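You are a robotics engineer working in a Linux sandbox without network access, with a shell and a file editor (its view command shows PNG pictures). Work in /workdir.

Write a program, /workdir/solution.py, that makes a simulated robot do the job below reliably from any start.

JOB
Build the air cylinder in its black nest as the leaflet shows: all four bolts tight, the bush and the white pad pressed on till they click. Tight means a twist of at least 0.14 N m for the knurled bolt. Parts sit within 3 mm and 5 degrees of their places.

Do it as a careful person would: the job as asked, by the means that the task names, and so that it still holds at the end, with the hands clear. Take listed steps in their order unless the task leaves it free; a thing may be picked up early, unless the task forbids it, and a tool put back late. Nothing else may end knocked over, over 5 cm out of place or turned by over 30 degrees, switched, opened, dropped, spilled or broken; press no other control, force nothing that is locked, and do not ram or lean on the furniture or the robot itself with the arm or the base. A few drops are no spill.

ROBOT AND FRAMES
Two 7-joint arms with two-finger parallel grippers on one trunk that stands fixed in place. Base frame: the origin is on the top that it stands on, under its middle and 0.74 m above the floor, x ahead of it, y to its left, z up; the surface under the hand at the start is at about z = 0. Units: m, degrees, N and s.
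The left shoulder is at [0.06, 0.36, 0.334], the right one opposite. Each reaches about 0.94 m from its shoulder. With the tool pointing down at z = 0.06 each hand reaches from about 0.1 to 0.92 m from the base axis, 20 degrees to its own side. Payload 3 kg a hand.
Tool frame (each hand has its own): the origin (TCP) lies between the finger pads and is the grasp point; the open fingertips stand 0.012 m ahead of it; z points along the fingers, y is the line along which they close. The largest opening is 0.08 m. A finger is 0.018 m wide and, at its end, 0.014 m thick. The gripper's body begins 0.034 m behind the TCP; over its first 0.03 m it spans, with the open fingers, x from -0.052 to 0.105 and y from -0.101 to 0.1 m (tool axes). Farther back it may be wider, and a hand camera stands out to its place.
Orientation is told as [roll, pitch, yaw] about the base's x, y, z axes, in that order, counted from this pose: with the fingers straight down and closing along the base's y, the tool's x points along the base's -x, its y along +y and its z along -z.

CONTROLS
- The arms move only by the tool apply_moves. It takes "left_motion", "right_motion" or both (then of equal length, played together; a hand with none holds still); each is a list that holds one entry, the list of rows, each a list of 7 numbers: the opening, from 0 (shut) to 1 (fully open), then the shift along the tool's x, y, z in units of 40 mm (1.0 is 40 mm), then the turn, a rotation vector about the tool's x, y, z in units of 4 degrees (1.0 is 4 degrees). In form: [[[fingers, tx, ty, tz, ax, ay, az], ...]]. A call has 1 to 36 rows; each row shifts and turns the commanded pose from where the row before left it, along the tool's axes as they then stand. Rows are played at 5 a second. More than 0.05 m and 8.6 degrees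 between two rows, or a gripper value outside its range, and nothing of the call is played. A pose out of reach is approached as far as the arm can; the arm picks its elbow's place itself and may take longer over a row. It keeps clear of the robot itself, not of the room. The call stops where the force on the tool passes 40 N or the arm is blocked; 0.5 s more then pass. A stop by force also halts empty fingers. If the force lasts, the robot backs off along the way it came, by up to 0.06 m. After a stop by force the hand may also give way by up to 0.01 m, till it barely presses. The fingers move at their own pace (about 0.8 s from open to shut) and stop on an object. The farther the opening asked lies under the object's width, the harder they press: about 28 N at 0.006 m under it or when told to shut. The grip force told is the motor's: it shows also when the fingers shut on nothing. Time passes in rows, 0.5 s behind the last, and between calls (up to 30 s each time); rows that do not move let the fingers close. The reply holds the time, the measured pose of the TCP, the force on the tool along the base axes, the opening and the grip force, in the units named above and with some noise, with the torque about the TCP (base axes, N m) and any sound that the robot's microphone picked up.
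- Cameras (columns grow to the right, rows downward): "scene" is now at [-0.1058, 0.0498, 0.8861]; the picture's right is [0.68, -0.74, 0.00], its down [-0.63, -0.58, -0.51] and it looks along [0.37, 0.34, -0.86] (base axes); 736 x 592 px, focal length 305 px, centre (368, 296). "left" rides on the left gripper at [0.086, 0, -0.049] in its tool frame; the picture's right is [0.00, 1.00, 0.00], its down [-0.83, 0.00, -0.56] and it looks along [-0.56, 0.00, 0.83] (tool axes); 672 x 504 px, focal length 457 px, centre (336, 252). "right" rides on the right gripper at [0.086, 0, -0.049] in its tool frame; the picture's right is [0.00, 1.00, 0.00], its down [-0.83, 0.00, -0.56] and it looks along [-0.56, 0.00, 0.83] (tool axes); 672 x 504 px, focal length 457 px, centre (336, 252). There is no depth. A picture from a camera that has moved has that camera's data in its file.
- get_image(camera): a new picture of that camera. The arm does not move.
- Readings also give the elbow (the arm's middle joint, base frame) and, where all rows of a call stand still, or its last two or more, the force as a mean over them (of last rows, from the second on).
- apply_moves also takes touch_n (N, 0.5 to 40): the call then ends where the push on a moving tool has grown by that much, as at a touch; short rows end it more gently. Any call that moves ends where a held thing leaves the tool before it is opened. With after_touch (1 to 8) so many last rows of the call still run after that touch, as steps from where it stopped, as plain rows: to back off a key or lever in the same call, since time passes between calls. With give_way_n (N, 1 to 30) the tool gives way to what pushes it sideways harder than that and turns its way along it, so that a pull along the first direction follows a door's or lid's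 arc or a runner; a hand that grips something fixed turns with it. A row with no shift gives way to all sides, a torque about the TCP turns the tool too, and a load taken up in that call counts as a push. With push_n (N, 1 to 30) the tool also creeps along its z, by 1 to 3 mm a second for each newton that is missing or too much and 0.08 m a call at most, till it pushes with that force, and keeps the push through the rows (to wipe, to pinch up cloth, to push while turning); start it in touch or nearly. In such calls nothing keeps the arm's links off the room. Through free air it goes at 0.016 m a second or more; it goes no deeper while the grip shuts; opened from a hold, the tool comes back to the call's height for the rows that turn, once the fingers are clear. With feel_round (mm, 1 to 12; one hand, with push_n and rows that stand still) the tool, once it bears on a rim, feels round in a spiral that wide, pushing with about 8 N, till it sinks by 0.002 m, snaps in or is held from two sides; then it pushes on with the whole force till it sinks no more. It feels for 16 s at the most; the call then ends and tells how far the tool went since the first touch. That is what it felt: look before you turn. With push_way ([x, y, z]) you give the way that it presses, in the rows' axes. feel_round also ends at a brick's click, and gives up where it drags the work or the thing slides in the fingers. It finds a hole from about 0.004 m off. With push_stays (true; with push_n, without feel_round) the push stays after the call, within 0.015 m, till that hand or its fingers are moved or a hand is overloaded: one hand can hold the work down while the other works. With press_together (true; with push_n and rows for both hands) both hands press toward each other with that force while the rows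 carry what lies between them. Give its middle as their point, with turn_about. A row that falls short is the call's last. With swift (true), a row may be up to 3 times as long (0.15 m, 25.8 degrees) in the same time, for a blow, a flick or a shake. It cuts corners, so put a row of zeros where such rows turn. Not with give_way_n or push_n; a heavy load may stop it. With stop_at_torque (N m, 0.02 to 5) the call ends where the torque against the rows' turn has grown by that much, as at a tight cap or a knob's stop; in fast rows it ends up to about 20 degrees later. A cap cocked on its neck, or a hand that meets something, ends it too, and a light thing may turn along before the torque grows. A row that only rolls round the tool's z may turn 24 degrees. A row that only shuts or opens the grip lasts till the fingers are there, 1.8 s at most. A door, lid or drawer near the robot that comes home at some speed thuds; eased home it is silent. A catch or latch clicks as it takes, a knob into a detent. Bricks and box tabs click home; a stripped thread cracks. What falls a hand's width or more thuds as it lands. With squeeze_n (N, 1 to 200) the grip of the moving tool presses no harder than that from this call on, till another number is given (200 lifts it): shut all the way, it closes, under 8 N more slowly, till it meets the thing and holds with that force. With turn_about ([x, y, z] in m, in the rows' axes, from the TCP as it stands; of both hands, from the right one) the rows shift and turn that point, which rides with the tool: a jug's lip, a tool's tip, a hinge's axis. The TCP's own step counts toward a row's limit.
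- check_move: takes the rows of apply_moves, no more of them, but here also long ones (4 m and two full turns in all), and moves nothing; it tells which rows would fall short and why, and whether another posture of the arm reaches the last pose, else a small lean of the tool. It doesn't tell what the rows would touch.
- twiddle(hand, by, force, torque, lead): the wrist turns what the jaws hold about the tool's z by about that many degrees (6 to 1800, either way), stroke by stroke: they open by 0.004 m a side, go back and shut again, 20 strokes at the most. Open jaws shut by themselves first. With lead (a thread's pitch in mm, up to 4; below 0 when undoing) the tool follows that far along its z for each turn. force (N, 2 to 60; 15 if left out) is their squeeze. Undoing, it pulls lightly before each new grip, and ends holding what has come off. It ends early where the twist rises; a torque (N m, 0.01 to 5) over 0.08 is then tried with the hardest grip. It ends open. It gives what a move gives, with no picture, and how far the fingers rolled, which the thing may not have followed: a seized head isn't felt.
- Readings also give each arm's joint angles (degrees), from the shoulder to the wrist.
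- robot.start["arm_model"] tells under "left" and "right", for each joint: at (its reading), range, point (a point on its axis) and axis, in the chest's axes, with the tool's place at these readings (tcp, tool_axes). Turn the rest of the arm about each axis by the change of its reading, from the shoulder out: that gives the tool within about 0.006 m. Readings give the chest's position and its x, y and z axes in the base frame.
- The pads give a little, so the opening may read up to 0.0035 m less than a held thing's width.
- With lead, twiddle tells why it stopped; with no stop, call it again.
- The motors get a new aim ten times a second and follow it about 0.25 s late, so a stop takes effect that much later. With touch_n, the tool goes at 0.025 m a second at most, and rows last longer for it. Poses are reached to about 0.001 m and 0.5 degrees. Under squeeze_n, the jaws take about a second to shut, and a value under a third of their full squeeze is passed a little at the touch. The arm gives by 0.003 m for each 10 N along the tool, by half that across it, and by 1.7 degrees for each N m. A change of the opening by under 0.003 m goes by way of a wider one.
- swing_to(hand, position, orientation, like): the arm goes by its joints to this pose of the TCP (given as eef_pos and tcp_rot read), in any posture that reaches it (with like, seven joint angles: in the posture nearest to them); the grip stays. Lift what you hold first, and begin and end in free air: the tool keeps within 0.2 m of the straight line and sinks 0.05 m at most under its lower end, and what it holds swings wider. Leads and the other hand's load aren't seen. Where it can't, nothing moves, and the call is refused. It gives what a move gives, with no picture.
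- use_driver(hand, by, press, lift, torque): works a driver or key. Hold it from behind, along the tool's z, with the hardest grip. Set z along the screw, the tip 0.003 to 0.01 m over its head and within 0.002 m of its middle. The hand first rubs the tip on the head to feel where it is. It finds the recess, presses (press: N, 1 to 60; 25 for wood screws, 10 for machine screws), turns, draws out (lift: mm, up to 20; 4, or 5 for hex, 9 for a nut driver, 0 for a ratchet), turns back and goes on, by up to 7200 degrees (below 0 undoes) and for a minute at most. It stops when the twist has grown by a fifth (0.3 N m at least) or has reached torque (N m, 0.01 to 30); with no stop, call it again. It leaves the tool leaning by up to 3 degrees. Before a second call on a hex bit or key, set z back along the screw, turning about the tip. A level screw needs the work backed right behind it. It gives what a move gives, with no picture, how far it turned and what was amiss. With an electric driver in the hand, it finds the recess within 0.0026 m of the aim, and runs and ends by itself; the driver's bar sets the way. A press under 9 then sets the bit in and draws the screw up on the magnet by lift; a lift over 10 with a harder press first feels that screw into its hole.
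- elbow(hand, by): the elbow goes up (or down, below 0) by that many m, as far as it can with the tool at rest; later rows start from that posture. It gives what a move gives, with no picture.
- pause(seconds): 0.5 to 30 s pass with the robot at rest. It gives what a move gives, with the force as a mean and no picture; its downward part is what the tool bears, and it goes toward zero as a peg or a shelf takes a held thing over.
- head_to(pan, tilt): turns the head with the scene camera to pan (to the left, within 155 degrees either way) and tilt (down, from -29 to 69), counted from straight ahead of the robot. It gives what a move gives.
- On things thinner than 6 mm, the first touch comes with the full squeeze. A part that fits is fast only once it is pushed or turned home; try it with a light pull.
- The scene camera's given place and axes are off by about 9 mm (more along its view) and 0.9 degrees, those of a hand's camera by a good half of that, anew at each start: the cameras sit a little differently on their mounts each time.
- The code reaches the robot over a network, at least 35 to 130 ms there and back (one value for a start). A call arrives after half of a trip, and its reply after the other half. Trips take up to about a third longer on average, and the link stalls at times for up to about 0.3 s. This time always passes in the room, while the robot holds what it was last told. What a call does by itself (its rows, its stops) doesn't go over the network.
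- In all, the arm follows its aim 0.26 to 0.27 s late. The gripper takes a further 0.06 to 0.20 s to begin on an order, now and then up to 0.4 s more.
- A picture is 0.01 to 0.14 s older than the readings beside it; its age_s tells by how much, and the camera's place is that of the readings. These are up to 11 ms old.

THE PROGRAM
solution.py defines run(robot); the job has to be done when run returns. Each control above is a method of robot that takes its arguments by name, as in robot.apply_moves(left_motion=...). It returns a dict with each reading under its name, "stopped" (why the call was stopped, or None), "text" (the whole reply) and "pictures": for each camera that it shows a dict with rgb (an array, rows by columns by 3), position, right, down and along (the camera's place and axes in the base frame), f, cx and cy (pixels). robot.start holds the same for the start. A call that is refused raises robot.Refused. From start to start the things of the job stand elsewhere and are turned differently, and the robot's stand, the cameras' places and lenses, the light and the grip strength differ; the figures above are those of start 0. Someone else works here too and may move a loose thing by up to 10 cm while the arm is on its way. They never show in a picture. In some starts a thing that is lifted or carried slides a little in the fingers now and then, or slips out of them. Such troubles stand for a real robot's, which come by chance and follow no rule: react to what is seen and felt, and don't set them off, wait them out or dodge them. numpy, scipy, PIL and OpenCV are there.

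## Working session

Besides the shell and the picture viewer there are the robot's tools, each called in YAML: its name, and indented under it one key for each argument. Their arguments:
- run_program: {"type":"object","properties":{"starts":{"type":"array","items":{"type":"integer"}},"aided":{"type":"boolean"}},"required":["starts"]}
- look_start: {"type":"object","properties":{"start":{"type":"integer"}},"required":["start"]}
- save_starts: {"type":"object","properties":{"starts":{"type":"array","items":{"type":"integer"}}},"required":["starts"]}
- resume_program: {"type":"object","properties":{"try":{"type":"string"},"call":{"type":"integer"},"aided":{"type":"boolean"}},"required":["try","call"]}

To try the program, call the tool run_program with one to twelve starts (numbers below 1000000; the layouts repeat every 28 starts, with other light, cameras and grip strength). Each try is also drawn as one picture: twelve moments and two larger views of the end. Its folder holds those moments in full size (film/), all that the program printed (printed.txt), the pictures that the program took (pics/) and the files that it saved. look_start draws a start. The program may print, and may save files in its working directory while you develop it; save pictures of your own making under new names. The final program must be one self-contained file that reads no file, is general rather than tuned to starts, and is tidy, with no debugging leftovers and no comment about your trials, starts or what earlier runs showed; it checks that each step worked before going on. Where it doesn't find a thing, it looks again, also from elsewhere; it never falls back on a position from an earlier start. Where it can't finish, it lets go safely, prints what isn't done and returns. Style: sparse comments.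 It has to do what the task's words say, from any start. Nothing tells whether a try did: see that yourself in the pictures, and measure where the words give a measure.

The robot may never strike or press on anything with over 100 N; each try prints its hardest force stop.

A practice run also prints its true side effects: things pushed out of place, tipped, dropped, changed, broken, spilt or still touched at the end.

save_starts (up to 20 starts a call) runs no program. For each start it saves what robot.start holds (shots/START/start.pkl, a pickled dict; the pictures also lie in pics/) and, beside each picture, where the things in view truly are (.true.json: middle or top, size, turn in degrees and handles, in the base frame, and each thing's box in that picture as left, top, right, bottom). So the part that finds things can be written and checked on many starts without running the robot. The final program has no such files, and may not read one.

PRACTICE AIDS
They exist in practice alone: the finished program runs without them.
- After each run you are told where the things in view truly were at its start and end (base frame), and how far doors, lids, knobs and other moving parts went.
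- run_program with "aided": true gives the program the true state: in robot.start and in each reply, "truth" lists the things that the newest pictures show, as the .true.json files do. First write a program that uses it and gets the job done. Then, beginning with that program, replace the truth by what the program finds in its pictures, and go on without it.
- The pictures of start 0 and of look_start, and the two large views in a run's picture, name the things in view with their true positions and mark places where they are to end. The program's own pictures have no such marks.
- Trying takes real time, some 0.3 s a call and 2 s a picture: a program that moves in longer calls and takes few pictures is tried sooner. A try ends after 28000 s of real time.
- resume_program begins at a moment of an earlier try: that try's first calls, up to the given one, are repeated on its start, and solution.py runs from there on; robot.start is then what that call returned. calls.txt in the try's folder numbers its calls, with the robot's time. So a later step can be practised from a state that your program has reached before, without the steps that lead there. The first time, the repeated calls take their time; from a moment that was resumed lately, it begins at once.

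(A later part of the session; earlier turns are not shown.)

```bash
cd /workdir && cat src/80_job.py
```

```text
# ---------------------------------------------------------------- the job

@dataclass
class Step:
    """A part, the built thing that it is aimed at, and heights of its foot in mm:
    where it first meets the work, where the hand lets go, and where it ends."""
    kind: str
    guide: str
    meets: float
    release: float
    seat: float
    corner: int = None

    @property
    def name(self):
        return self.kind if self.corner is None else f"{self.kind} {self.corner + 1}"

    @property
    def falls(self):
        return self.release > self.seat

    @property
    def clicks(self):
        return self.kind in ("bush", "pad")

    @property
    def offset(self):
        return np.zeros(3) if self.corner is None else vec(BOLT_HOLES[self.corner], 0) * MM

    def is_seated(self, part, seat):
        """Whether a part is in its place, or needs no more than a push to be."""
        height, tilt = (5 * MM, 16) if self.clicks or self.kind == "cushion ring" else (3.5 * MM, 8)
        off, turn = part.middle - seat.middle, wrap(part.yaw - seat.yaw, seat.symmetry or 1)
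        return norm(off[:2]) < 5 * MM and abs(off[2]) < height and part.tilt < tilt and abs(turn) < 5


STEPS = [
    Step("rear head", "nest", 18, 8, 8),
    Step("cushion ring", "rear head", 30, 28.6, 22),
    Step("barrel", "rear head", 32, 26, 26),
    Step("piston", "barrel", 96, 32, 32),
    Step("magnet ring", "piston", 144, 110, 46),
    Step("spring", "piston", 144, 84, 55),
    Step("front head", "barrel", 144, 90, 90),
    Step("bush", "piston", 144, 100, 100),
    *[Step("bolt", "front head", 112, 24, 24, corner) for corner in range(4)],
    Step("wiper ring", "front head", 144, 132, 121),
    Step("pad", "front head", 144, 132, 132),
]
IN_BARREL = ("magnet ring", "spring")
BUSH_HELD_SIDEWAYS = 112
ATTEMPTS = 12
SEEN, PLAINLY_SEEN = 0.24, 0.36

# A bolt's foot when it is home, its turn on the way there, and twists in N m: to run it down, then to tighten it.
BOLT_HOME, BOLT_TURN = 18 * MM, 2160
RUN_DOWN_TWIST, TIGHT_TWISTS = 0.1, (0.21, 0.21, 0.19, 0.17, 0.16, 0.15, 0.15)


class Job:
    def __init__(self, robot):
        readings = dict(robot.start, catches=0)
        self.arms = {hand: Arm(robot, hand, readings) for hand in HANDS}
        front = max((arm.balls() @ (1, 0, 0, 1)).max() for arm in self.arms.values())
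        self.base = Room(1.0, front + 0.02, blocks=(block((0.55, 0), LEAFLET_HEIGHT + 0.02, (0.3, 1)),))
        self.fixtures, self.loose, self.lost, self.built = [], [], [], {}
        self.reachable, self.taken, self.retries, self.turned = set(), None, 0, {}

    # ------------------------------------------------------------ getting about and looking

    def others(self, *without):
        return [thing for thing in (*self.fixtures, *self.loose, *self.built.values()) if thing not in without]

    def other_arm(self, hand):
        return self.arms[HANDS[hand == "left"]]

    def room(self, hand, *without, other_posture=PARKED):
        balls = np.c_[arm_balls(self.other_arm(hand).hand, other_posture), ARM_R + 0.01]
        blocks = [part for thing in self.others(*without) for part in thing.blocks()]
        caution = min(sum(len(arm.shunned) for arm in self.arms.values()), 2) * 1.5 * MM
        blocks += [zone + block((0, 0), caution, radius=caution) for zone in FOOT_ZONES]
        return replace(self.base, blocks=(*self.base.blocks, *blocks), balls=np.vstack([MAST, balls]),
                       shunned=self.arms[hand].shunned)

    def swing(self, hand, posture):
        arm, other = self.arms[hand], self.other_arm(hand)
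        if np.abs(other.q - PARKED).max() > 6:
            other.swing(PARKED, self.room(other.hand, other_posture=arm.q))
        arm.swing(posture, self.room(hand))

    def miss(self, part):
        if part in self.loose:
            self.loose.remove(part)
            self.lost.append(part)

    def look(self, hand):
        """A picture. Parts that it shows to have left their places are noted as lost."""
        arm = self.arms[hand]
        view = arm.picture(np.vstack([MAST, self.other_arm(hand).balls()]))
        for part in list(self.loose):
            if is_gone(part, view, self.others(part) + ([arm.load] if arm.held else [])):
                self.miss(part)
        return view

    def viewpoint(self, hand, eye, yaw, pitch):
        """The cost of bringing the camera to a place, and the posture for it."""
        room, axes = self.room(hand), tool_axes(yaw, pitch)
        at, balls = eye - axes @ CAMERA_AT, hand_balls(hand, FULL_OPENING)
        q = postures(hand, at, axes, 4.0)
        if not len(q) or room.gap(placed(balls, at, axes), balls[:, 3]) < 0.02:
            return np.inf, None
        cost = strain(q) + room.dislike(q) + crowding(room.spare(hand, q), 0.02) + norm(q - self.arms[hand].q) / 90
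        return cost.min(), q[cost.argmin()]

    def views_from(self, hand, places):
        """Pictures from those of the camera places (x, y, z, yaw, pitch) that the arm reaches."""
        views = []
        for *eye, yaw, pitch in places:
            cost, posture = self.viewpoint(hand, eye, yaw, pitch)
            if np.isfinite(cost):
                with suppress(Trouble):
                    self.swing(hand, posture)
                    views.append(self.look(hand))
        return views

    def views_of(self, point, count, distance):
        """Pictures of a point from above and from several sides."""
        def cost(hand, place):
            is_parked = self.arms[hand].at[2] > 0.6
            return self.viewpoint(hand, place[:3], *place[3:])[0] + 1.5 * is_parked + 6 * (place[4] != 34)

        places = [vec(point - distance * (tool_axes(yaw, pitch) @ CAMERA_AXES)[:, 2], yaw, pitch)
                  for yaw in range(-180, 180, 30) for pitch in (8, 34, 54)]
        views = []
        for _ in range(count):
            hand, place = min(itertools.product(HANDS, places), key=lambda option: cost(*option))
            self.arms[hand].grip(FULL_OPENING)
            views += self.views_from(hand, [place])
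            places = [other for other in places if norm((other - place)[:3]) > 0.3 * distance]
        return views

    def survey(self):
        for arm in self.arms.values():
            arm.go(arm.at + vec(-0.3 * max(arm.at[0] - 0.4, 0), 0, 0.1))
        views = self.views_from("left", [(0.28, 0.32, 0.48, 0, 34)])
        self.base.left_wall = (self.arms["left"].balls() @ (0, 1, 0, 1)).max()
        for x, yaw, pitch in (0.34, -60, 5), (0.3, 20, 24), (0.25, 0, 34):
            self.base.left_wall = wall = max(table_edge(views) - 0.01, self.base.left_wall)
            views += self.views_from("left", [(x, wall - 0.165, 0.45, yaw, pitch)])
        views += self.views_from("left", [(0.37, wall - 0.36, 0.44, 0, 44), (0.34, wall - 0.56, 0.42, 60, 5),
                                          (0.25, 0.12, 0.48, 0, 34)])
        views += self.views_from("right", [(0.3, -0.42, 0.5, 0, 34), (0.25, -0.1, 0.48, 0, 34),
                                           (0.32, 0.2, 0.48, 0, 34), (0.34, 0.22, 0.42, -40, 5),
                                           (0.39, 0.1, 0.44, 20, 44), (0.36, 0, 0.42, 70, 5)])
        calibrate(views, [arm.lens for arm in self.arms.values()])
        for y in (wall - 0.3, wall - 0.55, None):
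            try:
                return self.identify(views)
            except Missing:
                if y is None:
                    raise
                views += self.views_of(vec(0.3, y, 0), 4, 0.48)

    def identify(self, views):
        def find(kind, xs, least_y, count=1):
            found = candidates(kind, views, xs, (least_y, wall), leaflets, things, count + 2, BOLT_FOOT * (kind == "bolt"))
            if len(found) < count or found[count - 1][0] < 0.01:
                raise Missing(f"the {kind} is nowhere to be seen")
            return [thing for _, thing in found[:count]]

        wall, leaflets, things = table_edge(views) + 2 * MM, [], []
        nest, = find("nest", (0.05, 0.6), -0.3)
        leaflets, things = find("leaflet", (0.3, 0.65), nest.at[1] - 0.35), [nest]
        for kind in list(LOOKS)[2:]:
            things += find(kind, (0.02, 0.62), nest.at[1] - 0.52, sum(step.kind == kind for step in STEPS))
        bolts = np.array([thing.at for thing in things if thing.kind == "bolt"])
        row = np.linalg.svd(bolts - bolts.mean(0))[2][0]
        self.fixtures = [standing("bolt block", bolts.mean(0), np.degrees(np.arctan2(row[1], row[0])))]
        self.built, self.loose = {"nest": nest}, things[1:]
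        self.base = Room(wall, leaflets[0].at[0] + LEAFLET_DEPTH, leaflets)
        self.base.clutter = clutter_field(clutter_heights(views, replace(self.room("left"), balls=MAST)))

    def search(self, part, step):
        """Looks for a lost part near where it was, then all over the table. What was on the rod cannot be far."""
        room = replace(self.base, blocks=(*ARM_FEET, *(block for thing in self.others() for block in thing.blocks())))
        seat = self.place_of(step, step.seat)
        seek = partial(sighting, part.kind, room=room, others=self.others(), seats=[seat] * (part.kind == step.kind))
        table = [vec(x, y, 0) for y in np.arange(room.left_wall - 0.14, -0.45, -0.26) for x in (0.2, 0.42)]
        for centre in part.middle * (1, 1, 0), *sorted(table, key=lambda place: norm(place - part.middle)):
            found, contrast = seek(self.views_of(centre, 3, 0.33), centre, 0.23)
            if contrast > SEEN and (contrast < PLAINLY_SEEN or norm((found.middle - centre)[:2]) > 0.1):
                found, contrast = seek(self.views_of(found.middle, 3, 0.26), found.middle, 0.03 + found.size)
            if contrast > (SEEN + PLAINLY_SEEN) / 2:
                return found
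            if part.kind in IN_BARREL and norm((part.middle - seat.middle)[:2]) < 3 * MM and part.floor < 0.14:
                return seat
        raise Missing(f"the {part.kind} is nowhere to be seen")

    def recover(self, part, step):
        found, seat = self.search(part, step), self.place_of(step, step.seat)
        self.lost.remove(part)
        if part.kind != step.kind or not step.is_seated(found, seat):
            self.loose.append(found)
        elif step.kind == "cushion ring":
            self.reseat(step)
        else:
            self.built[step.name] = seat.shifted((found.at - seat.at) * (1, 1, 0))

    # ------------------------------------------------------------ planning

    def place_of(self, step, height):
        guide, square = self.built[step.guide], self.built.get("rear head", self.built["nest"])
        return standing(step.kind, guide.top + guide.axes @ step.offset, square.yaw, height * MM)

    def work(self, *without):
        return [part for built in self.built.values() if built not in without for part in built.blocks()]

    def goal(self, step):
        top = max(built.top[2] for built in self.built.values())
        return Site(self.place_of(step, step.release), tuple(top - step.release * MM + vec(0.035, 0.015)), self.work())

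    def planner(self, *without):
        return Planner({hand: self.room(hand, *without, *self.built.values()) for hand in HANDS}, self.work())

    def movable(self):
        return [part for part in self.loose if part.kind != "bolt"]

    def spots(self, part, tilts=None):
        room = replace(self.room("left", part), balls=MAST)
        return free_spots(room, part, (self.built["nest"].at[1] - 0.33, room.left_wall), tilts or righting_tilts(part))

    def forestall(self, step):
        """A move that frees a later part before the bolts are used up, or before the growing work shuts it in."""
        for part in self.movable() if step.corner == 0 else ():
            if not any(self.planner(*self.movable()).lifts(part, COST_LIMIT)) and (move := self.extricate(part)):
                return move
        nest = self.built["nest"]
        for part in set(self.movable()) - self.reachable:
            earlier = itertools.takewhile(lambda other: other.kind != part.kind, STEPS)
            work = [standing(other.kind, nest.at + other.offset, nest.yaw, other.seat * MM) for other in earlier]
            then = Planner(self.planner(*self.movable()).rooms, [b for thing in (nest, *work) for b in thing.blocks()])
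            if part.kind == step.kind or norm(part.at - nest.at) > 0.15 or any(then.lifts(part, 7)):
                self.reachable.add(part)
            elif move := self.planner(part).relay(part, [spot for spot in self.spots(part) if then.is_handy(spot, 3)]):
                return move
        return None

    def plan(self, step):
        """The next move: the part to its place, or to a better spot, or a part that is in the way to a free one."""
        goal, parts = self.goal(step), [part for part in self.loose if part.kind == step.kind]

        def best_move(part, limit, *without):
            ways = self.planner(part, *without)
            direct = ways.direct(part, goal, limit)
            if direct and (not part.is_fallen or part.kind == "spring"):
                limit = direct.cost - 0.5
            return ways.relay(part, self.spots(part), None if part.is_fallen else goal, limit) or direct

        move = None
        for part in parts:
            move = best_move(part, move.cost if move else COST_LIMIT) or move
        part = move.take.site.thing if move else parts[0]
        move = (self.make_room(part, best_move(part, move.cost - 6 if move else COST_LIMIT, *self.movable())) or move
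                or self.lay_elsewhere(part, goal) or self.extricate(part)
                or self.make_room(part, self.extricate(part, *self.movable())))
        if not move:
            raise Trouble(f"no arm gets at the {step.kind}")
        return move

    def make_room(self, part, wanted):
        """A move that takes another part out of the way of the wanted one."""
        def gap(thing):
            return min(stance.gap(thing) for stance in (wanted.take, wanted.put) if stance)

        for other in sorted(self.movable(), key=gap) if wanted else ():
            if other is not part and gap(other) < 0.012:
                if move := self.planner(other).relay(other, [spot for spot in self.spots(other) if gap(spot) > 0.025]):
                    return move
        return None

    def lay_elsewhere(self, part, goal):
        """A move that takes a fallen part, as it lies, to where it can be righted."""
        spots = self.spots(part, [LYING_TILT[part.kind]]) if part.is_fallen else []
        return self.planner(part).relay(part, spots, None if righting_tilts(part) else goal)

    def extricate(self, part, *without):
        """A move that draws a part out of a tight place: with a fingertip, or with a bolt in its hole."""
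        ways = self.planner(part, *without)
        bolts = [bolt for bolt in self.loose if bolt.kind == "bolt" and not bolt.is_fallen]
        for slide in itertools.islice(ways.slides(part), 5):
            move = ways.draw(part, slide)
            if not move and bolts and part.shape.is_bored and part.is_low and not part.is_fallen:
< truncated lines 293-338 >
...rt.at + turn @ (stance.at - planned.at), turn @ stance.axes
            arm.opening = stance.grip.opening
            arm.go(vec(at[:2], arm.aim[2]), axes)
            arm.go(at + height * UP, axes, touch_n=4)
            if arm.at[2] > at[2] + 1.1 * height + 2 * MM:
                if arm.touched:
                    self.miss(part)
                arm.fall_short()
        return arm, part, stance.grip.held.carried(at, axes).in_tool(arm.at, arm.axes)

    def take(self, stance):
        arm, part, held = self.approach(stance)
        held.at[1] -= held.middle[1]
        arm.grip(0)
        if abs(arm.width + MM - stance.grip.width) > 3 * MM + 0.1 * stance.grip.width * part.is_fallen:
            self.miss(part)
            raise Trouble(f"the fingers did not get the {part.kind}")
        self.loose.remove(part)
        self.taken, arm.held, arm.held_width = part, held, arm.width
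        arm.rise(speed=0.05)
        self.measure_held(arm, self.look(arm.hand))

    def draw(self, stance):
        arm, part, _ = self.approach(stance)
        arm.push(4)
        arm.go(arm.aim + stance.site.slide, speed=0.02, push_n=4, push_way=(-arm.aim_axes[2]).tolist())
        part.at = part.at + stance.site.slide
        self.miss(part)
        arm.rise()

    def hook(self, stance):
        arm, bolt = self.arms[stance.hand], stance.site.thing
        part = min(self.loose, key=lambda thing: norm(thing.at - bolt.at))
        planned = part.at
        self.swing(arm.hand, stance.posture)
        for height in (part.top[2] + 0.01, 0):
            view = self.look(arm.hand)
            if not self.locate(part, view, 4 * MM, [self.measure_held(arm, view)]):
                self.miss(part)
                raise Trouble(f"the {part.kind} is no longer where it was")
            at, axes = self.pose_for(stance, bolt.shifted(part.at - planned + height * UP))
            arm.go(vec(at[:2], arm.aim[2]), axes)
            arm.go(at, axes, touch_n=3)
        part.at = part.at + stance.site.slide
        self.miss(part)
        arm.go(at + stance.site.slide, axes, touch_n=5)
        arm.rise()

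    def measure_held(self, arm, view):
        held = fit_held(arm.held.carried(view.tcp, view.tool), view, self.others())
        arm.held = held.in_tool(view.tcp, view.tool)
        return held

    def pose_for(self, stance, goal):
        """The tool pose, near the present one, that has the held part at a goal."""
        arm = self.arms[stance.hand]
        if norm(arm.held.middle - stance.grip.held.middle) > 6 * MM or arm.held.axis @ stance.grip.held.axis < 0.997:
            raise Trouble(f"the {goal.kind} has slid in the fingers")
        held = arm.held.carried(arm.aim, arm.aim_axes)
        upright = Rotation.align_vectors(goal.axis, held.axis)[0].as_matrix()
        yaw = Thing(goal.kind, held.at, upright @ held.axes).yaw
        axes = rz(wrap(goal.yaw - yaw, 90) * goal.shape.is_square) @ upright @ arm.aim_axes
        return goal.at - axes @ arm.held.at, axes

    def let_go(self, arm):
        arm.held = None
        arm.grip(arm.width + 0.008)

    def set_down(self, stance):
        arm, spot = self.arms[stance.hand], stance.grip.held.carried(stance.at, stance.axes)
        self.swing(arm.hand, stance.posture)
        self.measure_held(arm, self.look(arm.hand))
        at, axes = self.pose_for(stance, spot)
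        arm.go(vec(at[:2], arm.aim[2]), axes)
        if not arm.go(at + 8 * MM * UP, axes, touch_n=4):
            raise Trouble(f"the {spot.kind} met something above the table")
        arm.go(at - 6 * MM * UP, axes, speed=0.01, touch_n=3)
        self.let_go(arm)
        self.loose.append(spot)
        arm.rise()
        arm.grip(FULL_OPENING)
        if self.taken.is_fallen or spot.tilt or not self.locate(spot, self.look(arm.hand), 4 * MM):
            self.miss(spot)

    def insert(self, step, stance):
        """Aims the held part by sight and lowers it to where it is let go."""
        arm = self.arms[stance.hand]
        self.swing(arm.hand, stance.posture)
        for above in (8, 4):
            view = self.look(arm.hand)
            self.locate(self.built[step.guide], view, 2 * MM, [self.measure_held(arm, view)])
            at, axes = self.pose_for(stance, self.place_of(step, step.meets + above))
            arm.go(vec(at[:2], max(arm.aim[2], at[2])), axes)
            if not arm.go(at, axes, touch_n=5):
                raise Trouble(f"the {step.name} met something above its place")
        arm.clicked = False
        if step.kind == "bolt":
            self.find_hole(arm)
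        for _ in range(4):
            drop = arm.load.at[2] - (step.release - 5 * (not step.falls)) * MM
            arm.go(arm.aim - max(drop, 0) * UP, speed=0.02, touch_n=6)
            if arm.clicked or arm.load.at[2] < (step.release + (5 if step.clicks else 2.2)) * MM:
                return arm
            self.measure_held(arm, self.look(arm.hand))
            if arm.load.tilt > 4 or norm((arm.load.middle - self.place_of(step, 0).at)[:2]) > 5 * MM:
                break
            arm.push(10, feel_round=3)
        raise Trouble(f"the {step.name} does not go in")

    def find_hole(self, arm):
        """Feels for the hole with light touches of a bolt's tip, then brings the bolt's head over the tip."""
        start, axes = arm.aim, arm.aim_axes
        for aside in (0 * UP, *2.8 * MM * rz(np.arange(0, 360, 60))[:, 0], *5.5 * MM * rz(np.arange(0, 360, 30))[:, 0]):
            if aside.any():
                arm.go(vec(arm.aim[:2], start[2]), axes)
                arm.go(start + aside)
            arm.go(start + aside - 0.01 * UP, speed=0.01, touch_n=2.5)
            if arm.at[2] < start[2] - 7.5 * MM:
                tip = arm.held.at - aside @ axes
                turn = Rotation.align_vectors(arm.held.top - tip, arm.held.axis)[0].as_matrix()
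                arm.held = Thing("bolt", tip, turn @ arm.held.axes)
                if aside.any():
                    arm.go(arm.aim + axes @ (tip - turn.T @ tip), axes @ turn.T)
                return
        raise Trouble("the bolt does not find its hole")

    def press(self, arm, step):
        """Presses a part home with the fingertips' lowest edge; tells whether that got down far enough."""
        edge = vec(FINGER_END[0] * np.clip(-20 * arm.aim_axes[2, 0], -1, 1), 0, TIP)
        at = self.place_of(step, step.seat).top - arm.aim_axes @ edge
        arm.go(vec(arm.aim[:2], max(at[2] + 0.018, arm.aim[2])))
        arm.grip(0.013 if step.kind == "bush" else 0)
        arm.go(vec(at[:2], arm.aim[2]))
        arm.go(at - 5 * MM * UP, speed=0.015, touch_n=4)
        for force in (10, 20) if step.clicks else (5,):
            if not arm.clicked:
                arm.push(force)
        return arm.at[2] < at[2] + 2 * MM

    def put(self, step, stance):
        arm = self.insert(step, stance)
        if not step.falls and not arm.clicked:
            arm.push(10)
        if step.kind == "cushion ring":
            arm.go(arm.aim + 0.7 * MM * UP)
        self.let_go(arm)
        self.confirm(arm, step, step.kind != "cushion ring" or self.press(arm, step))

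    def confirm(self, arm, step, home):
        """Takes the hand back and checks by sight that the part is in its place."""
        part = self.place_of(step, step.seat)
        self.lost.append(part)
        arm.rise()
        arm.grip(FULL_OPENING)
        hidden = step.kind in IN_BARREL
        views = self.views_of(part.top, 1, 0.3 - part.top[2]) if hidden else [self.look(arm.hand)]
        if not home or not any(self.locate(part, view, (3 if hidden else 1.5) * MM) for view in views):
            raise Trouble(f"the {step.name} is not seen in its place")
        self.lost.remove(part)
        self.built[step.name] = part

    def reseat(self, step):
        """Comes back to push a part home. Under the pad, the bush has to be gripped for that."""
        ways, site = self.planner(), replace(self.goal(step), work=self.work(self.built.get(step.name)))
        stance = ways.cheapest(itertools.product(HANDS, grips(site.thing), [site]))
        if not stance:
            raise Trouble(f"no arm can press the {step.name}")
        arm = self.arms[stance.hand]
        arm.grip(stance.grip.opening)
        self.swing(arm.hand, stance.posture)
        arm.clicked = False
        if step.kind == "bush" and "pad" in self.built:
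            arm.go(stance.at, touch_n=5)
            arm.grip(0)
            arm.push(10)
            self.let_go(arm)
        elif step.clicks:
            self.press(arm, step)
        else:
            self.confirm(arm, step, self.press(arm, step))
        arm.rise()

    def secure(self):
        """Presses the bush and the pad again while fewer of them are heard to have caught than are on."""
        steps, readings = [step for step in STEPS if step.clicks and step.name in self.built], self.arms["left"].readings
        for step in steps[::-1] * 2:
            if readings["catches"] < len(steps):
                self.persist(self.reseat, step)
        if readings["catches"] < len(steps):
            print(f"Not certain: no click of the {' or the '.join(step.name for step in steps)} was heard")
        readings["catches"] = len(steps)

    # ------------------------------------------------------------ the bolts

    def reach_bolt(self, step, depth, sweeps):
        """Brings the open fingers around a bolt's head."""
        bolt = self.built[step.name]
        site = Site(standing("bolt", bolt.at, 0, BOLT_HOME), (0.04, 0.028), self.work(bolt))
        heading = self.built["front head"].yaw + np.degrees(np.arctan2(step.offset[1], step.offset[0]))
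        stance = turning_stance(self.planner().rooms, site, heading, depth, sweeps)
        if not stance:
            raise Trouble(f"no arm can turn the {step.name}")
        arm = self.arms[stance.hand]
        arm.grip(FULL_OPENING)
        self.swing(arm.hand, stance.posture)
        if not self.locate(bolt, self.look(arm.hand), 1.5 * MM):
            raise Trouble(f"the {step.name} is not seen in its place")
        at = stance.at + (bolt.at - site.thing.at) * (1, 1, 0)
        arm.grip(stance.grip.opening)
        if not arm.go(at, stance.axes, touch_n=5):
            raise Trouble(f"the hand met something above the {step.name}")
        return arm, bolt, stance.site.sweep

    def run_down(self, step, short=0):
        """Screws a bolt in till it bears, or till it is so many degrees short of that."""
        arm, bolt, sweep = self.reach_bolt(step, 9 * MM, (50, 40, 30, 20))
        stops = 0
        while (left := BOLT_TURN - self.turned[step.name]) > (short + 2 * sweep if short else -720):
            count = 3 if left - short > 6 * sweep + 100 else 1
            angle, stopped = arm.stroke(bolt.at, sweep, 25, RUN_DOWN_TWIST, count)
            self.turned[step.name] += angle
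            bolt.at[2] = BOLT_HOME + max(left - angle, 0) / 360 * MM
            stops += stopped
            if stopped and (left < 400 or stops > 2):
                break
        arm.rise()

    def tighten(self, step):
        """Tells how far the bolt turned before it took the full twist."""
        arm, bolt, sweep = self.reach_bolt(step, 13 * MM, (20,))
        total = 0
        for twist in TIGHT_TWISTS:
            angle, stopped = arm.stroke(bolt.at, sweep, 2.5, twist)
            total += angle
            if stopped:
                arm.rise()
                return total
        raise Trouble(f"the {step.name} does not get tight")

    def fasten(self, bolts):
        """Crosswise, with the first bolt held back so that the head stays level; then round till none yields."""
        self.turned = {step.name: 0 for step in bolts}
        self.persist(self.run_down, bolts[0], 60)
        for step in (*bolts[1:], bolts[0]):
            self.persist(self.run_down, step)
        for _ in range(5):
            if max(self.persist(self.tighten, step) for step in bolts) < 12:
                return

    # ------------------------------------------------------------ the steps

    def retreat(self):
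        """After a mishap the hand goes back up. It leaves behind what it has lost, or what has stuck fast."""
        for arm in self.arms.values():
            with suppress(Dropped):
                if arm.held and arm.width > arm.held_width - 3.5 * MM and (arm.rise(touch_n=10) or not arm.touched):
                    continue
            if arm.held:
                self.lost.append(arm.load)
            if not arm.opening:
                self.let_go(arm)
            arm.rise()

    def persist(self, action, *arguments):
        for attempt in range(ATTEMPTS):
            try:
                return action(*arguments)
            except Trouble as trouble:
                print(f"{trouble}")
                self.retreat()
                if attempt == ATTEMPTS - 1 or isinstance(trouble, Missing):
                    raise

    def advance(self, step):
        """Makes one move toward having the step's part in place."""
        holder = next((arm for arm in self.arms.values() if arm.held), None)
        while self.lost and not holder:
            self.recover(self.lost[0], step)
        if step.name in self.built:
            return None
        if any(part.kind == step.kind == "bush" and part.is_fallen for part in ([self.taken] if holder else self.loose)):
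            step = replace(step, release=BUSH_HELD_SIDEWAYS)
        if holder:
            self.retries += 1
            stance = self.plan_held(holder, step, self.retries > 3)
        else:
            move, self.retries = self.forestall(step) or self.plan(step), 0
            if not move.put:
                return self.draw(move.take)
            self.take(move.take)
            stance = move.put
        if stance.site.thing.at[2] == step.release * MM:
            return self.put(step, stance)
        return self.hook(stance) if any(stance.site.slide) else self.set_down(stance)

    def do(self, step):
        for _ in range(ATTEMPTS):
            if step.name not in self.built:
                self.persist(self.advance, step)
        if step.name not in self.built:
            raise Trouble(f"the {step.name} cannot be brought to its place")
        for arm in self.arms.values():
            arm.shunned.clear()
        if step.corner == 3:
            self.fasten([other for other in STEPS if other.kind == "bolt"])
        if step.corner in (None, 3):
            self.secure()

    def finish(self):
        for arm in self.arms.values():
            with suppress(Trouble):
                if arm.held:
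                    self.set_down(self.plan_held(arm, STEPS[0], True))
                self.swing(arm.hand, PARKED)


def run(robot):
    job, left = Job(robot), list(STEPS)
    try:
        job.survey()
        while left:
            job.do(left[0])
            left.pop(0)
    except Trouble as trouble:
        print(f"Not done, as {trouble}: {', '.join(step.name for step in left)}")
    job.finish()
```

```bash
cd /workdir && sed -n 288,345p src/80_job.py; cat src/70_arm.py
```

```text
        ways = self.planner(part, *without)
        bolts = [bolt for bolt in self.loose if bolt.kind == "bolt" and not bolt.is_fallen]
        for slide in itertools.islice(ways.slides(part), 5):
            move = ways.draw(part, slide)
            if not move and bolts and part.shape.is_bored and part.is_low and not part.is_fallen:
                bolt = min(bolts, key=lambda bolt: norm(bolt.at - part.at))
                hooks = self.planner(part, bolt, *without)
                leans = rz(np.arange(0, 360, 15)) @ ry(40.0) if "ring" in part.kind else ()
                for pose in (standing("bolt", part.at, 0, 3 * MM + 0.15 * part.top[2]),
                             *(Thing("bolt", part.top - 5 * MM * axes[:, 2], axes) for axes in leans)):
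                    site = replace(hooks.site(pose), slide=slide)
                    move = hooks.direct(bolt, site, move.cost if move else COST_LIMIT) or move
            if move:
                return move
        return None

    def plan_held(self, arm, step, give_up):
        """A stance for a part that is still in the hand: at its place if it is to go there, else at a free spot."""
        ways, grip = self.planner(), Grip(arm.held, arm.width)
        spots = [ways.site(spot, any_yaw=True) for spot in self.spots(self.taken)] or [ways.site(self.taken)]
        choices = [[self.goal(step)] * (arm.held.kind == step.kind), spots][::-1 if give_up else 1]
        lying = [ways.site(spot, any_yaw=True) for spot in self.spots(self.taken, [LYING_TILT[arm.held.kind]])]
        for sites in *choices, lying:
            if stance := ways.cheapest((arm.hand, grip, site) for site in sites):
                return stance
        raise Trouble(f"there is no place for the {arm.held.kind}")

    # ------------------------------------------------------------ handling

    def locate(self, thing, view, shift, others=()):
        """Corrects a resting thing's place from a view; tells whether that shows it."""
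        turn = min(0.1 / thing.size, 6) * bool(thing.symmetry)
        seen, contrast = fit(thing, [view], level(shift, turn), [*self.others(thing), *others])
        if contrast > SEEN:
            thing.at, thing.axes = seen.at, seen.axes
        return contrast > SEEN

    def approach(self, stance):
        """Brings the fingers down around a loose part, aiming by sight."""
        arm, part = self.arms[stance.hand], stance.site.thing
        planned, low = replace(part), min(HOLDS[part.kind][0] * MM + 0.012, stance.rise)
        arm.grip(FULL_OPENING)
        self.swing(arm.hand, stance.posture)
        for height, shift in (low, 4 * MM), (0, 2 * MM):
            view = self.look(arm.hand)
            if not self.locate(part, view, shift) and arm.opening:
                self.miss(part)
            if self.lost:
                raise Trouble(f"the {self.lost[0].kind} is no longer where it was")
            turn = part.axes @ planned.axes.T
            at, axes = part.at + turn @ (stance.at - planned.at), turn @ stance.axes
            arm.opening = stance.grip.opening
            arm.go(vec(at[:2], arm.aim[2]), axes)
            arm.go(at + height * UP, axes, touch_n=4)
            if arm.at[2] > at[2] + 1.1 * height + 2 * MM:
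                if arm.touched:
                    self.miss(part)
                arm.fall_short()
# ---------------------------------------------------------------- driving an arm

def levelled(hand, axis, q):
    """Postures near the given ones in which an axis of the tool frame stands upright."""
    for _ in range(3):
        at, axes = tool_pose(hand, q)
        q = followed(hand, q, [at], [turned(np.degrees(np.cross(axes @ axis, UP))) @ axes])[0]
    return q


def paced(hand, leg, gently):
    """Every so many of a fine row of postures, up to the last."""
    travel = norm(np.diff(link_frames(hand, leg)[0], axis=0))
    turn = np.abs(np.diff(leg, axis=0)).max(1) / (25 if gently else 45)
    way = np.cumsum(np.max([travel[:, 3] / 0.07, travel[:, 7] / 0.06 * gently, turn], 0))
    return leg[1:][np.searchsorted(way, np.linspace(0, way[-1], int(way[-1]) + 2)[1:])]


class Arm:
    """One arm with its gripper and camera. The readings are shared with the other arm."""

    def __init__(self, robot, hand, readings):
        self.robot, self.hand, self.readings = robot, hand, readings
        self.opening, self.held, self.held_width, self.clicked = FULL_OPENING, None, 0.0, False
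        self.aim, self.aim_axes, self.clear_height = self.at, self.axes, 0.0
        self.lens, self.bias = np.zeros(6), []
        self.goal, self.shunned = self.q, []

    @property
    def q(self):
        return vec(self.readings[self.hand + "_joint angles"])

    @property
    def at(self):
        return vec(self.readings[self.hand + "_eef_pos"])

    @property
    def axes(self):
        return Rotation.from_euler("xyz", self.readings[self.hand + "_tcp_rot"], degrees=True).as_matrix() @ DOWN

    @property
    def width(self):
        return self.readings[self.hand + "_width"]

    @property
    def touched(self):
        return bool(self.readings["stopped"])

    @property
    def load(self):
        return self.held.carried(self.at, self.axes)

    def balls(self):
        return np.c_[arm_balls(self.hand, self.q), ARM_R]

    def call(self, control, **arguments):
        reply = getattr(self.robot, control)(**arguments)
        self.readings.update(reply)
        heard = str(reply.get("heard"))
        clicks = heard.count("snap") + heard.count("click")
        self.clicked |= clicks > 0
        self.readings["catches"] += clicks - heard.count("pop")
        if reply.get("stopped") or "push_n" in arguments:
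            self.aim = self.at
            if not {"touch_n", "push_n"} & arguments.keys() or norm(turn_of(self.axes.T @ self.aim_axes)) > 1.5:
                self.aim_axes = self.axes
        if self.held and self.width < self.held_width - 3.5 * MM:
            self.aim, self.aim_axes = self.at, self.axes
            raise Dropped(f"the {self.held.kind} has left the fingers")
        return reply

    def play(self, rows, **options):
        """Rows of an opening, a shift and a turn. Tells whether they ran to their end."""
        rows = np.array(rows) / vec(FULL_OPENING, [0.04] * 3, [4] * 3)
        return not self.call("apply_moves", **{self.hand + "_motion": [rows.tolist()]}, **options)["stopped"]

    def go(self, at, axes=None, speed=0.1, **options):
        """Straight to a pose; tells whether the way was free."""
        axes = self.aim_axes if axes is None else axes
        shift, turn = (at - self.aim) @ self.aim_axes, turn_of(self.aim_axes.T @ axes)
        count = min(int(max(norm(shift) / speed * 5, norm(turn) / 6)) + 1, 36)
        self.aim, self.aim_axes = at, axes
        free = self.play([vec(self.opening, shift @ turned(turn * k / count) / count, turn / count)
                          for k in range(count)], **options)
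        if norm(self.at - self.aim) > (4 * MM if "touch_n" in options else 0.012):
            self.aim, self.aim_axes, free = self.at, self.axes, False
        return free

    def fall_short(self):
        self.aim, self.aim_axes = self.at, self.axes
        self.shunned.append(self.goal)
        raise Trouble(f"the {self.hand} arm cannot get where it should")

    def rise(self, **options):
        """Back up to where the last swing ended."""
        return self.aim[2] >= self.clear_height or self.go(vec(self.aim[:2], self.clear_height), **options)

    def push(self, force, seconds=1.0, **options):
        way = (-UP @ self.aim_axes).tolist()
        self.play([vec(self.opening, np.zeros(6))] * int(5 * seconds), push_n=force, push_way=way, **options)

    def grip(self, opening):
        if min(opening, FULL_OPENING) != self.opening:
            self.opening = min(opening, FULL_OPENING)
            self.play([vec(self.opening, np.zeros(6))] * 2)

    def stroke(self, about, sweep, pace, torque, count=1):
        """Turns what stands between the fingers clockwise about an upright line, from one side of the present
        pose to the other. Tells how far, and whether the twist reached that torque."""
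        at, axes, wide = self.aim, self.aim_axes, self.opening
        play = partial(self.play, turn_about=((about - at) * (1, 1, 0) @ axes).tolist(), swift=pace > 8)

        def rows(opening, angle=0):
            steps = int(np.ceil(abs(angle) / (pace if angle > 0 else max(pace, 8)))) or 1
            return [vec(opening, -axes[2] * angle / steps * 0.005 * MM, -axes[2] * angle / steps)] * steps

        def regrip(angle):
            return rows(wide) + rows(wide, -angle) + rows(wide) + rows(0)

        play(regrip(sweep)[1:])
        if play(rows(0, 2 * sweep) + (regrip(2 * sweep) + rows(0, 2 * sweep)) * (count - 1), stop_at_torque=torque):
            play(rows(wide) + rows(wide, -sweep))
            return 2 * sweep * count, False
        angle = sweep - turn_of(self.axes @ axes.T)[2]
        self.play(rows(wide) * 2)
        self.go(at, axes)
        return angle, True

    def swing(self, goal, room):
        """By a clear path of short joint moves to a posture. It plans anew where the arm strays from the path."""
        self.goal, self.clear_height = goal, 0.0
        for last in (False, False, True):
            if all(self.stride(q) < 0.02 or last for q in self.route(goal, room)):
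                break
        self.clear_height = self.aim[2]

    def route(self, goal, room):
        """Postures on the way to a goal. A part is carried in small steps, and level if that can be done."""
        fingers = [[0, side * (self.width / 2 + 9 * MM), z, 14 * MM] for side in (1, -1) for z in (0, -0.02)]
        balls = np.vstack([PALM * vec(SIDE[self.hand], 1), fingers] + ([self.held.balls()[::2]] if self.held else []))

        def spare(q):
            q = mended(q)
            centres = placed(balls, *tool_pose(self.hand, q))
            gap = np.minimum(room.gap(centres, balls[:, 3]), (centres[..., 2] - balls[:, 3]).min(-1))
            return np.minimum(room.spare(self.hand, q), (gap - margin) * 0.015 / margin) - (joint_room(q) < -2)

        ways = [(np.array, 0.035, 0), (np.array, 0.022, 200), (np.array, 0.012, 900)]
        if self.held and not self.load.is_fallen and not self.held.carried(*tool_pose(self.hand, goal)).is_fallen:
            ways = [(partial(levelled, self.hand, self.held.axis), margin, 0) for margin in (0.035, 0.02)] + ways
        for mended, margin, tries in ways:
            if path := find_path(self.hand, self.q, goal, spare, tries):
                legs = [mended(between(start, node, 0.5)) for start, node in zip([self.q, *path], path)]
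                if max(np.abs(np.diff(leg, axis=0)).max() for leg in legs) < 2:
                    return [q for leg in legs for q in paced(self.hand, leg, bool(self.held))][:-1] + [goal]
        return self.fall_short()

    def stride(self, q, halvings=2):
        """To a posture nearby; tells how far the links end from it.

        What the robot refuses is done in halves, and at last in a straight line."""
        at, axes = tool_pose(self.hand, q)
        angles = Rotation.from_matrix(axes @ DOWN).as_euler("xyz", degrees=True)
        try:
            if not self.call("swing_to", hand=self.hand, position=at.tolist(), orientation=angles.tolist(),
                             like=q.tolist())["stopped"]:
                self.aim, self.aim_axes = at, axes
        except self.robot.Refused:
            for half in ((self.q + q) / 2, q) if halvings else ():
                self.stride(half, halvings - 1)
            if not halvings:
                self.go(at, axes)
        if norm(self.at - at) > 0.012:
            self.fall_short()
        return norm(arm_balls(self.hand, self.q) - arm_balls(self.hand, q))[np.nonzero(BALL_LINK > 2)].max()

    def picture(self, others):
        self.call("pause", seconds=0.5)
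        picture = self.call("get_image", camera=self.hand)["pictures"][self.hand]
        self.bias.append(picture["position"] - self.at - self.axes @ CAMERA_AT)
        picture = dict(picture, position=picture["position"] - np.median(self.bias, 0))
        return View(picture, self.lens, self.width, np.vstack([others, self.balls()[:len(BALL_R)]]))
```

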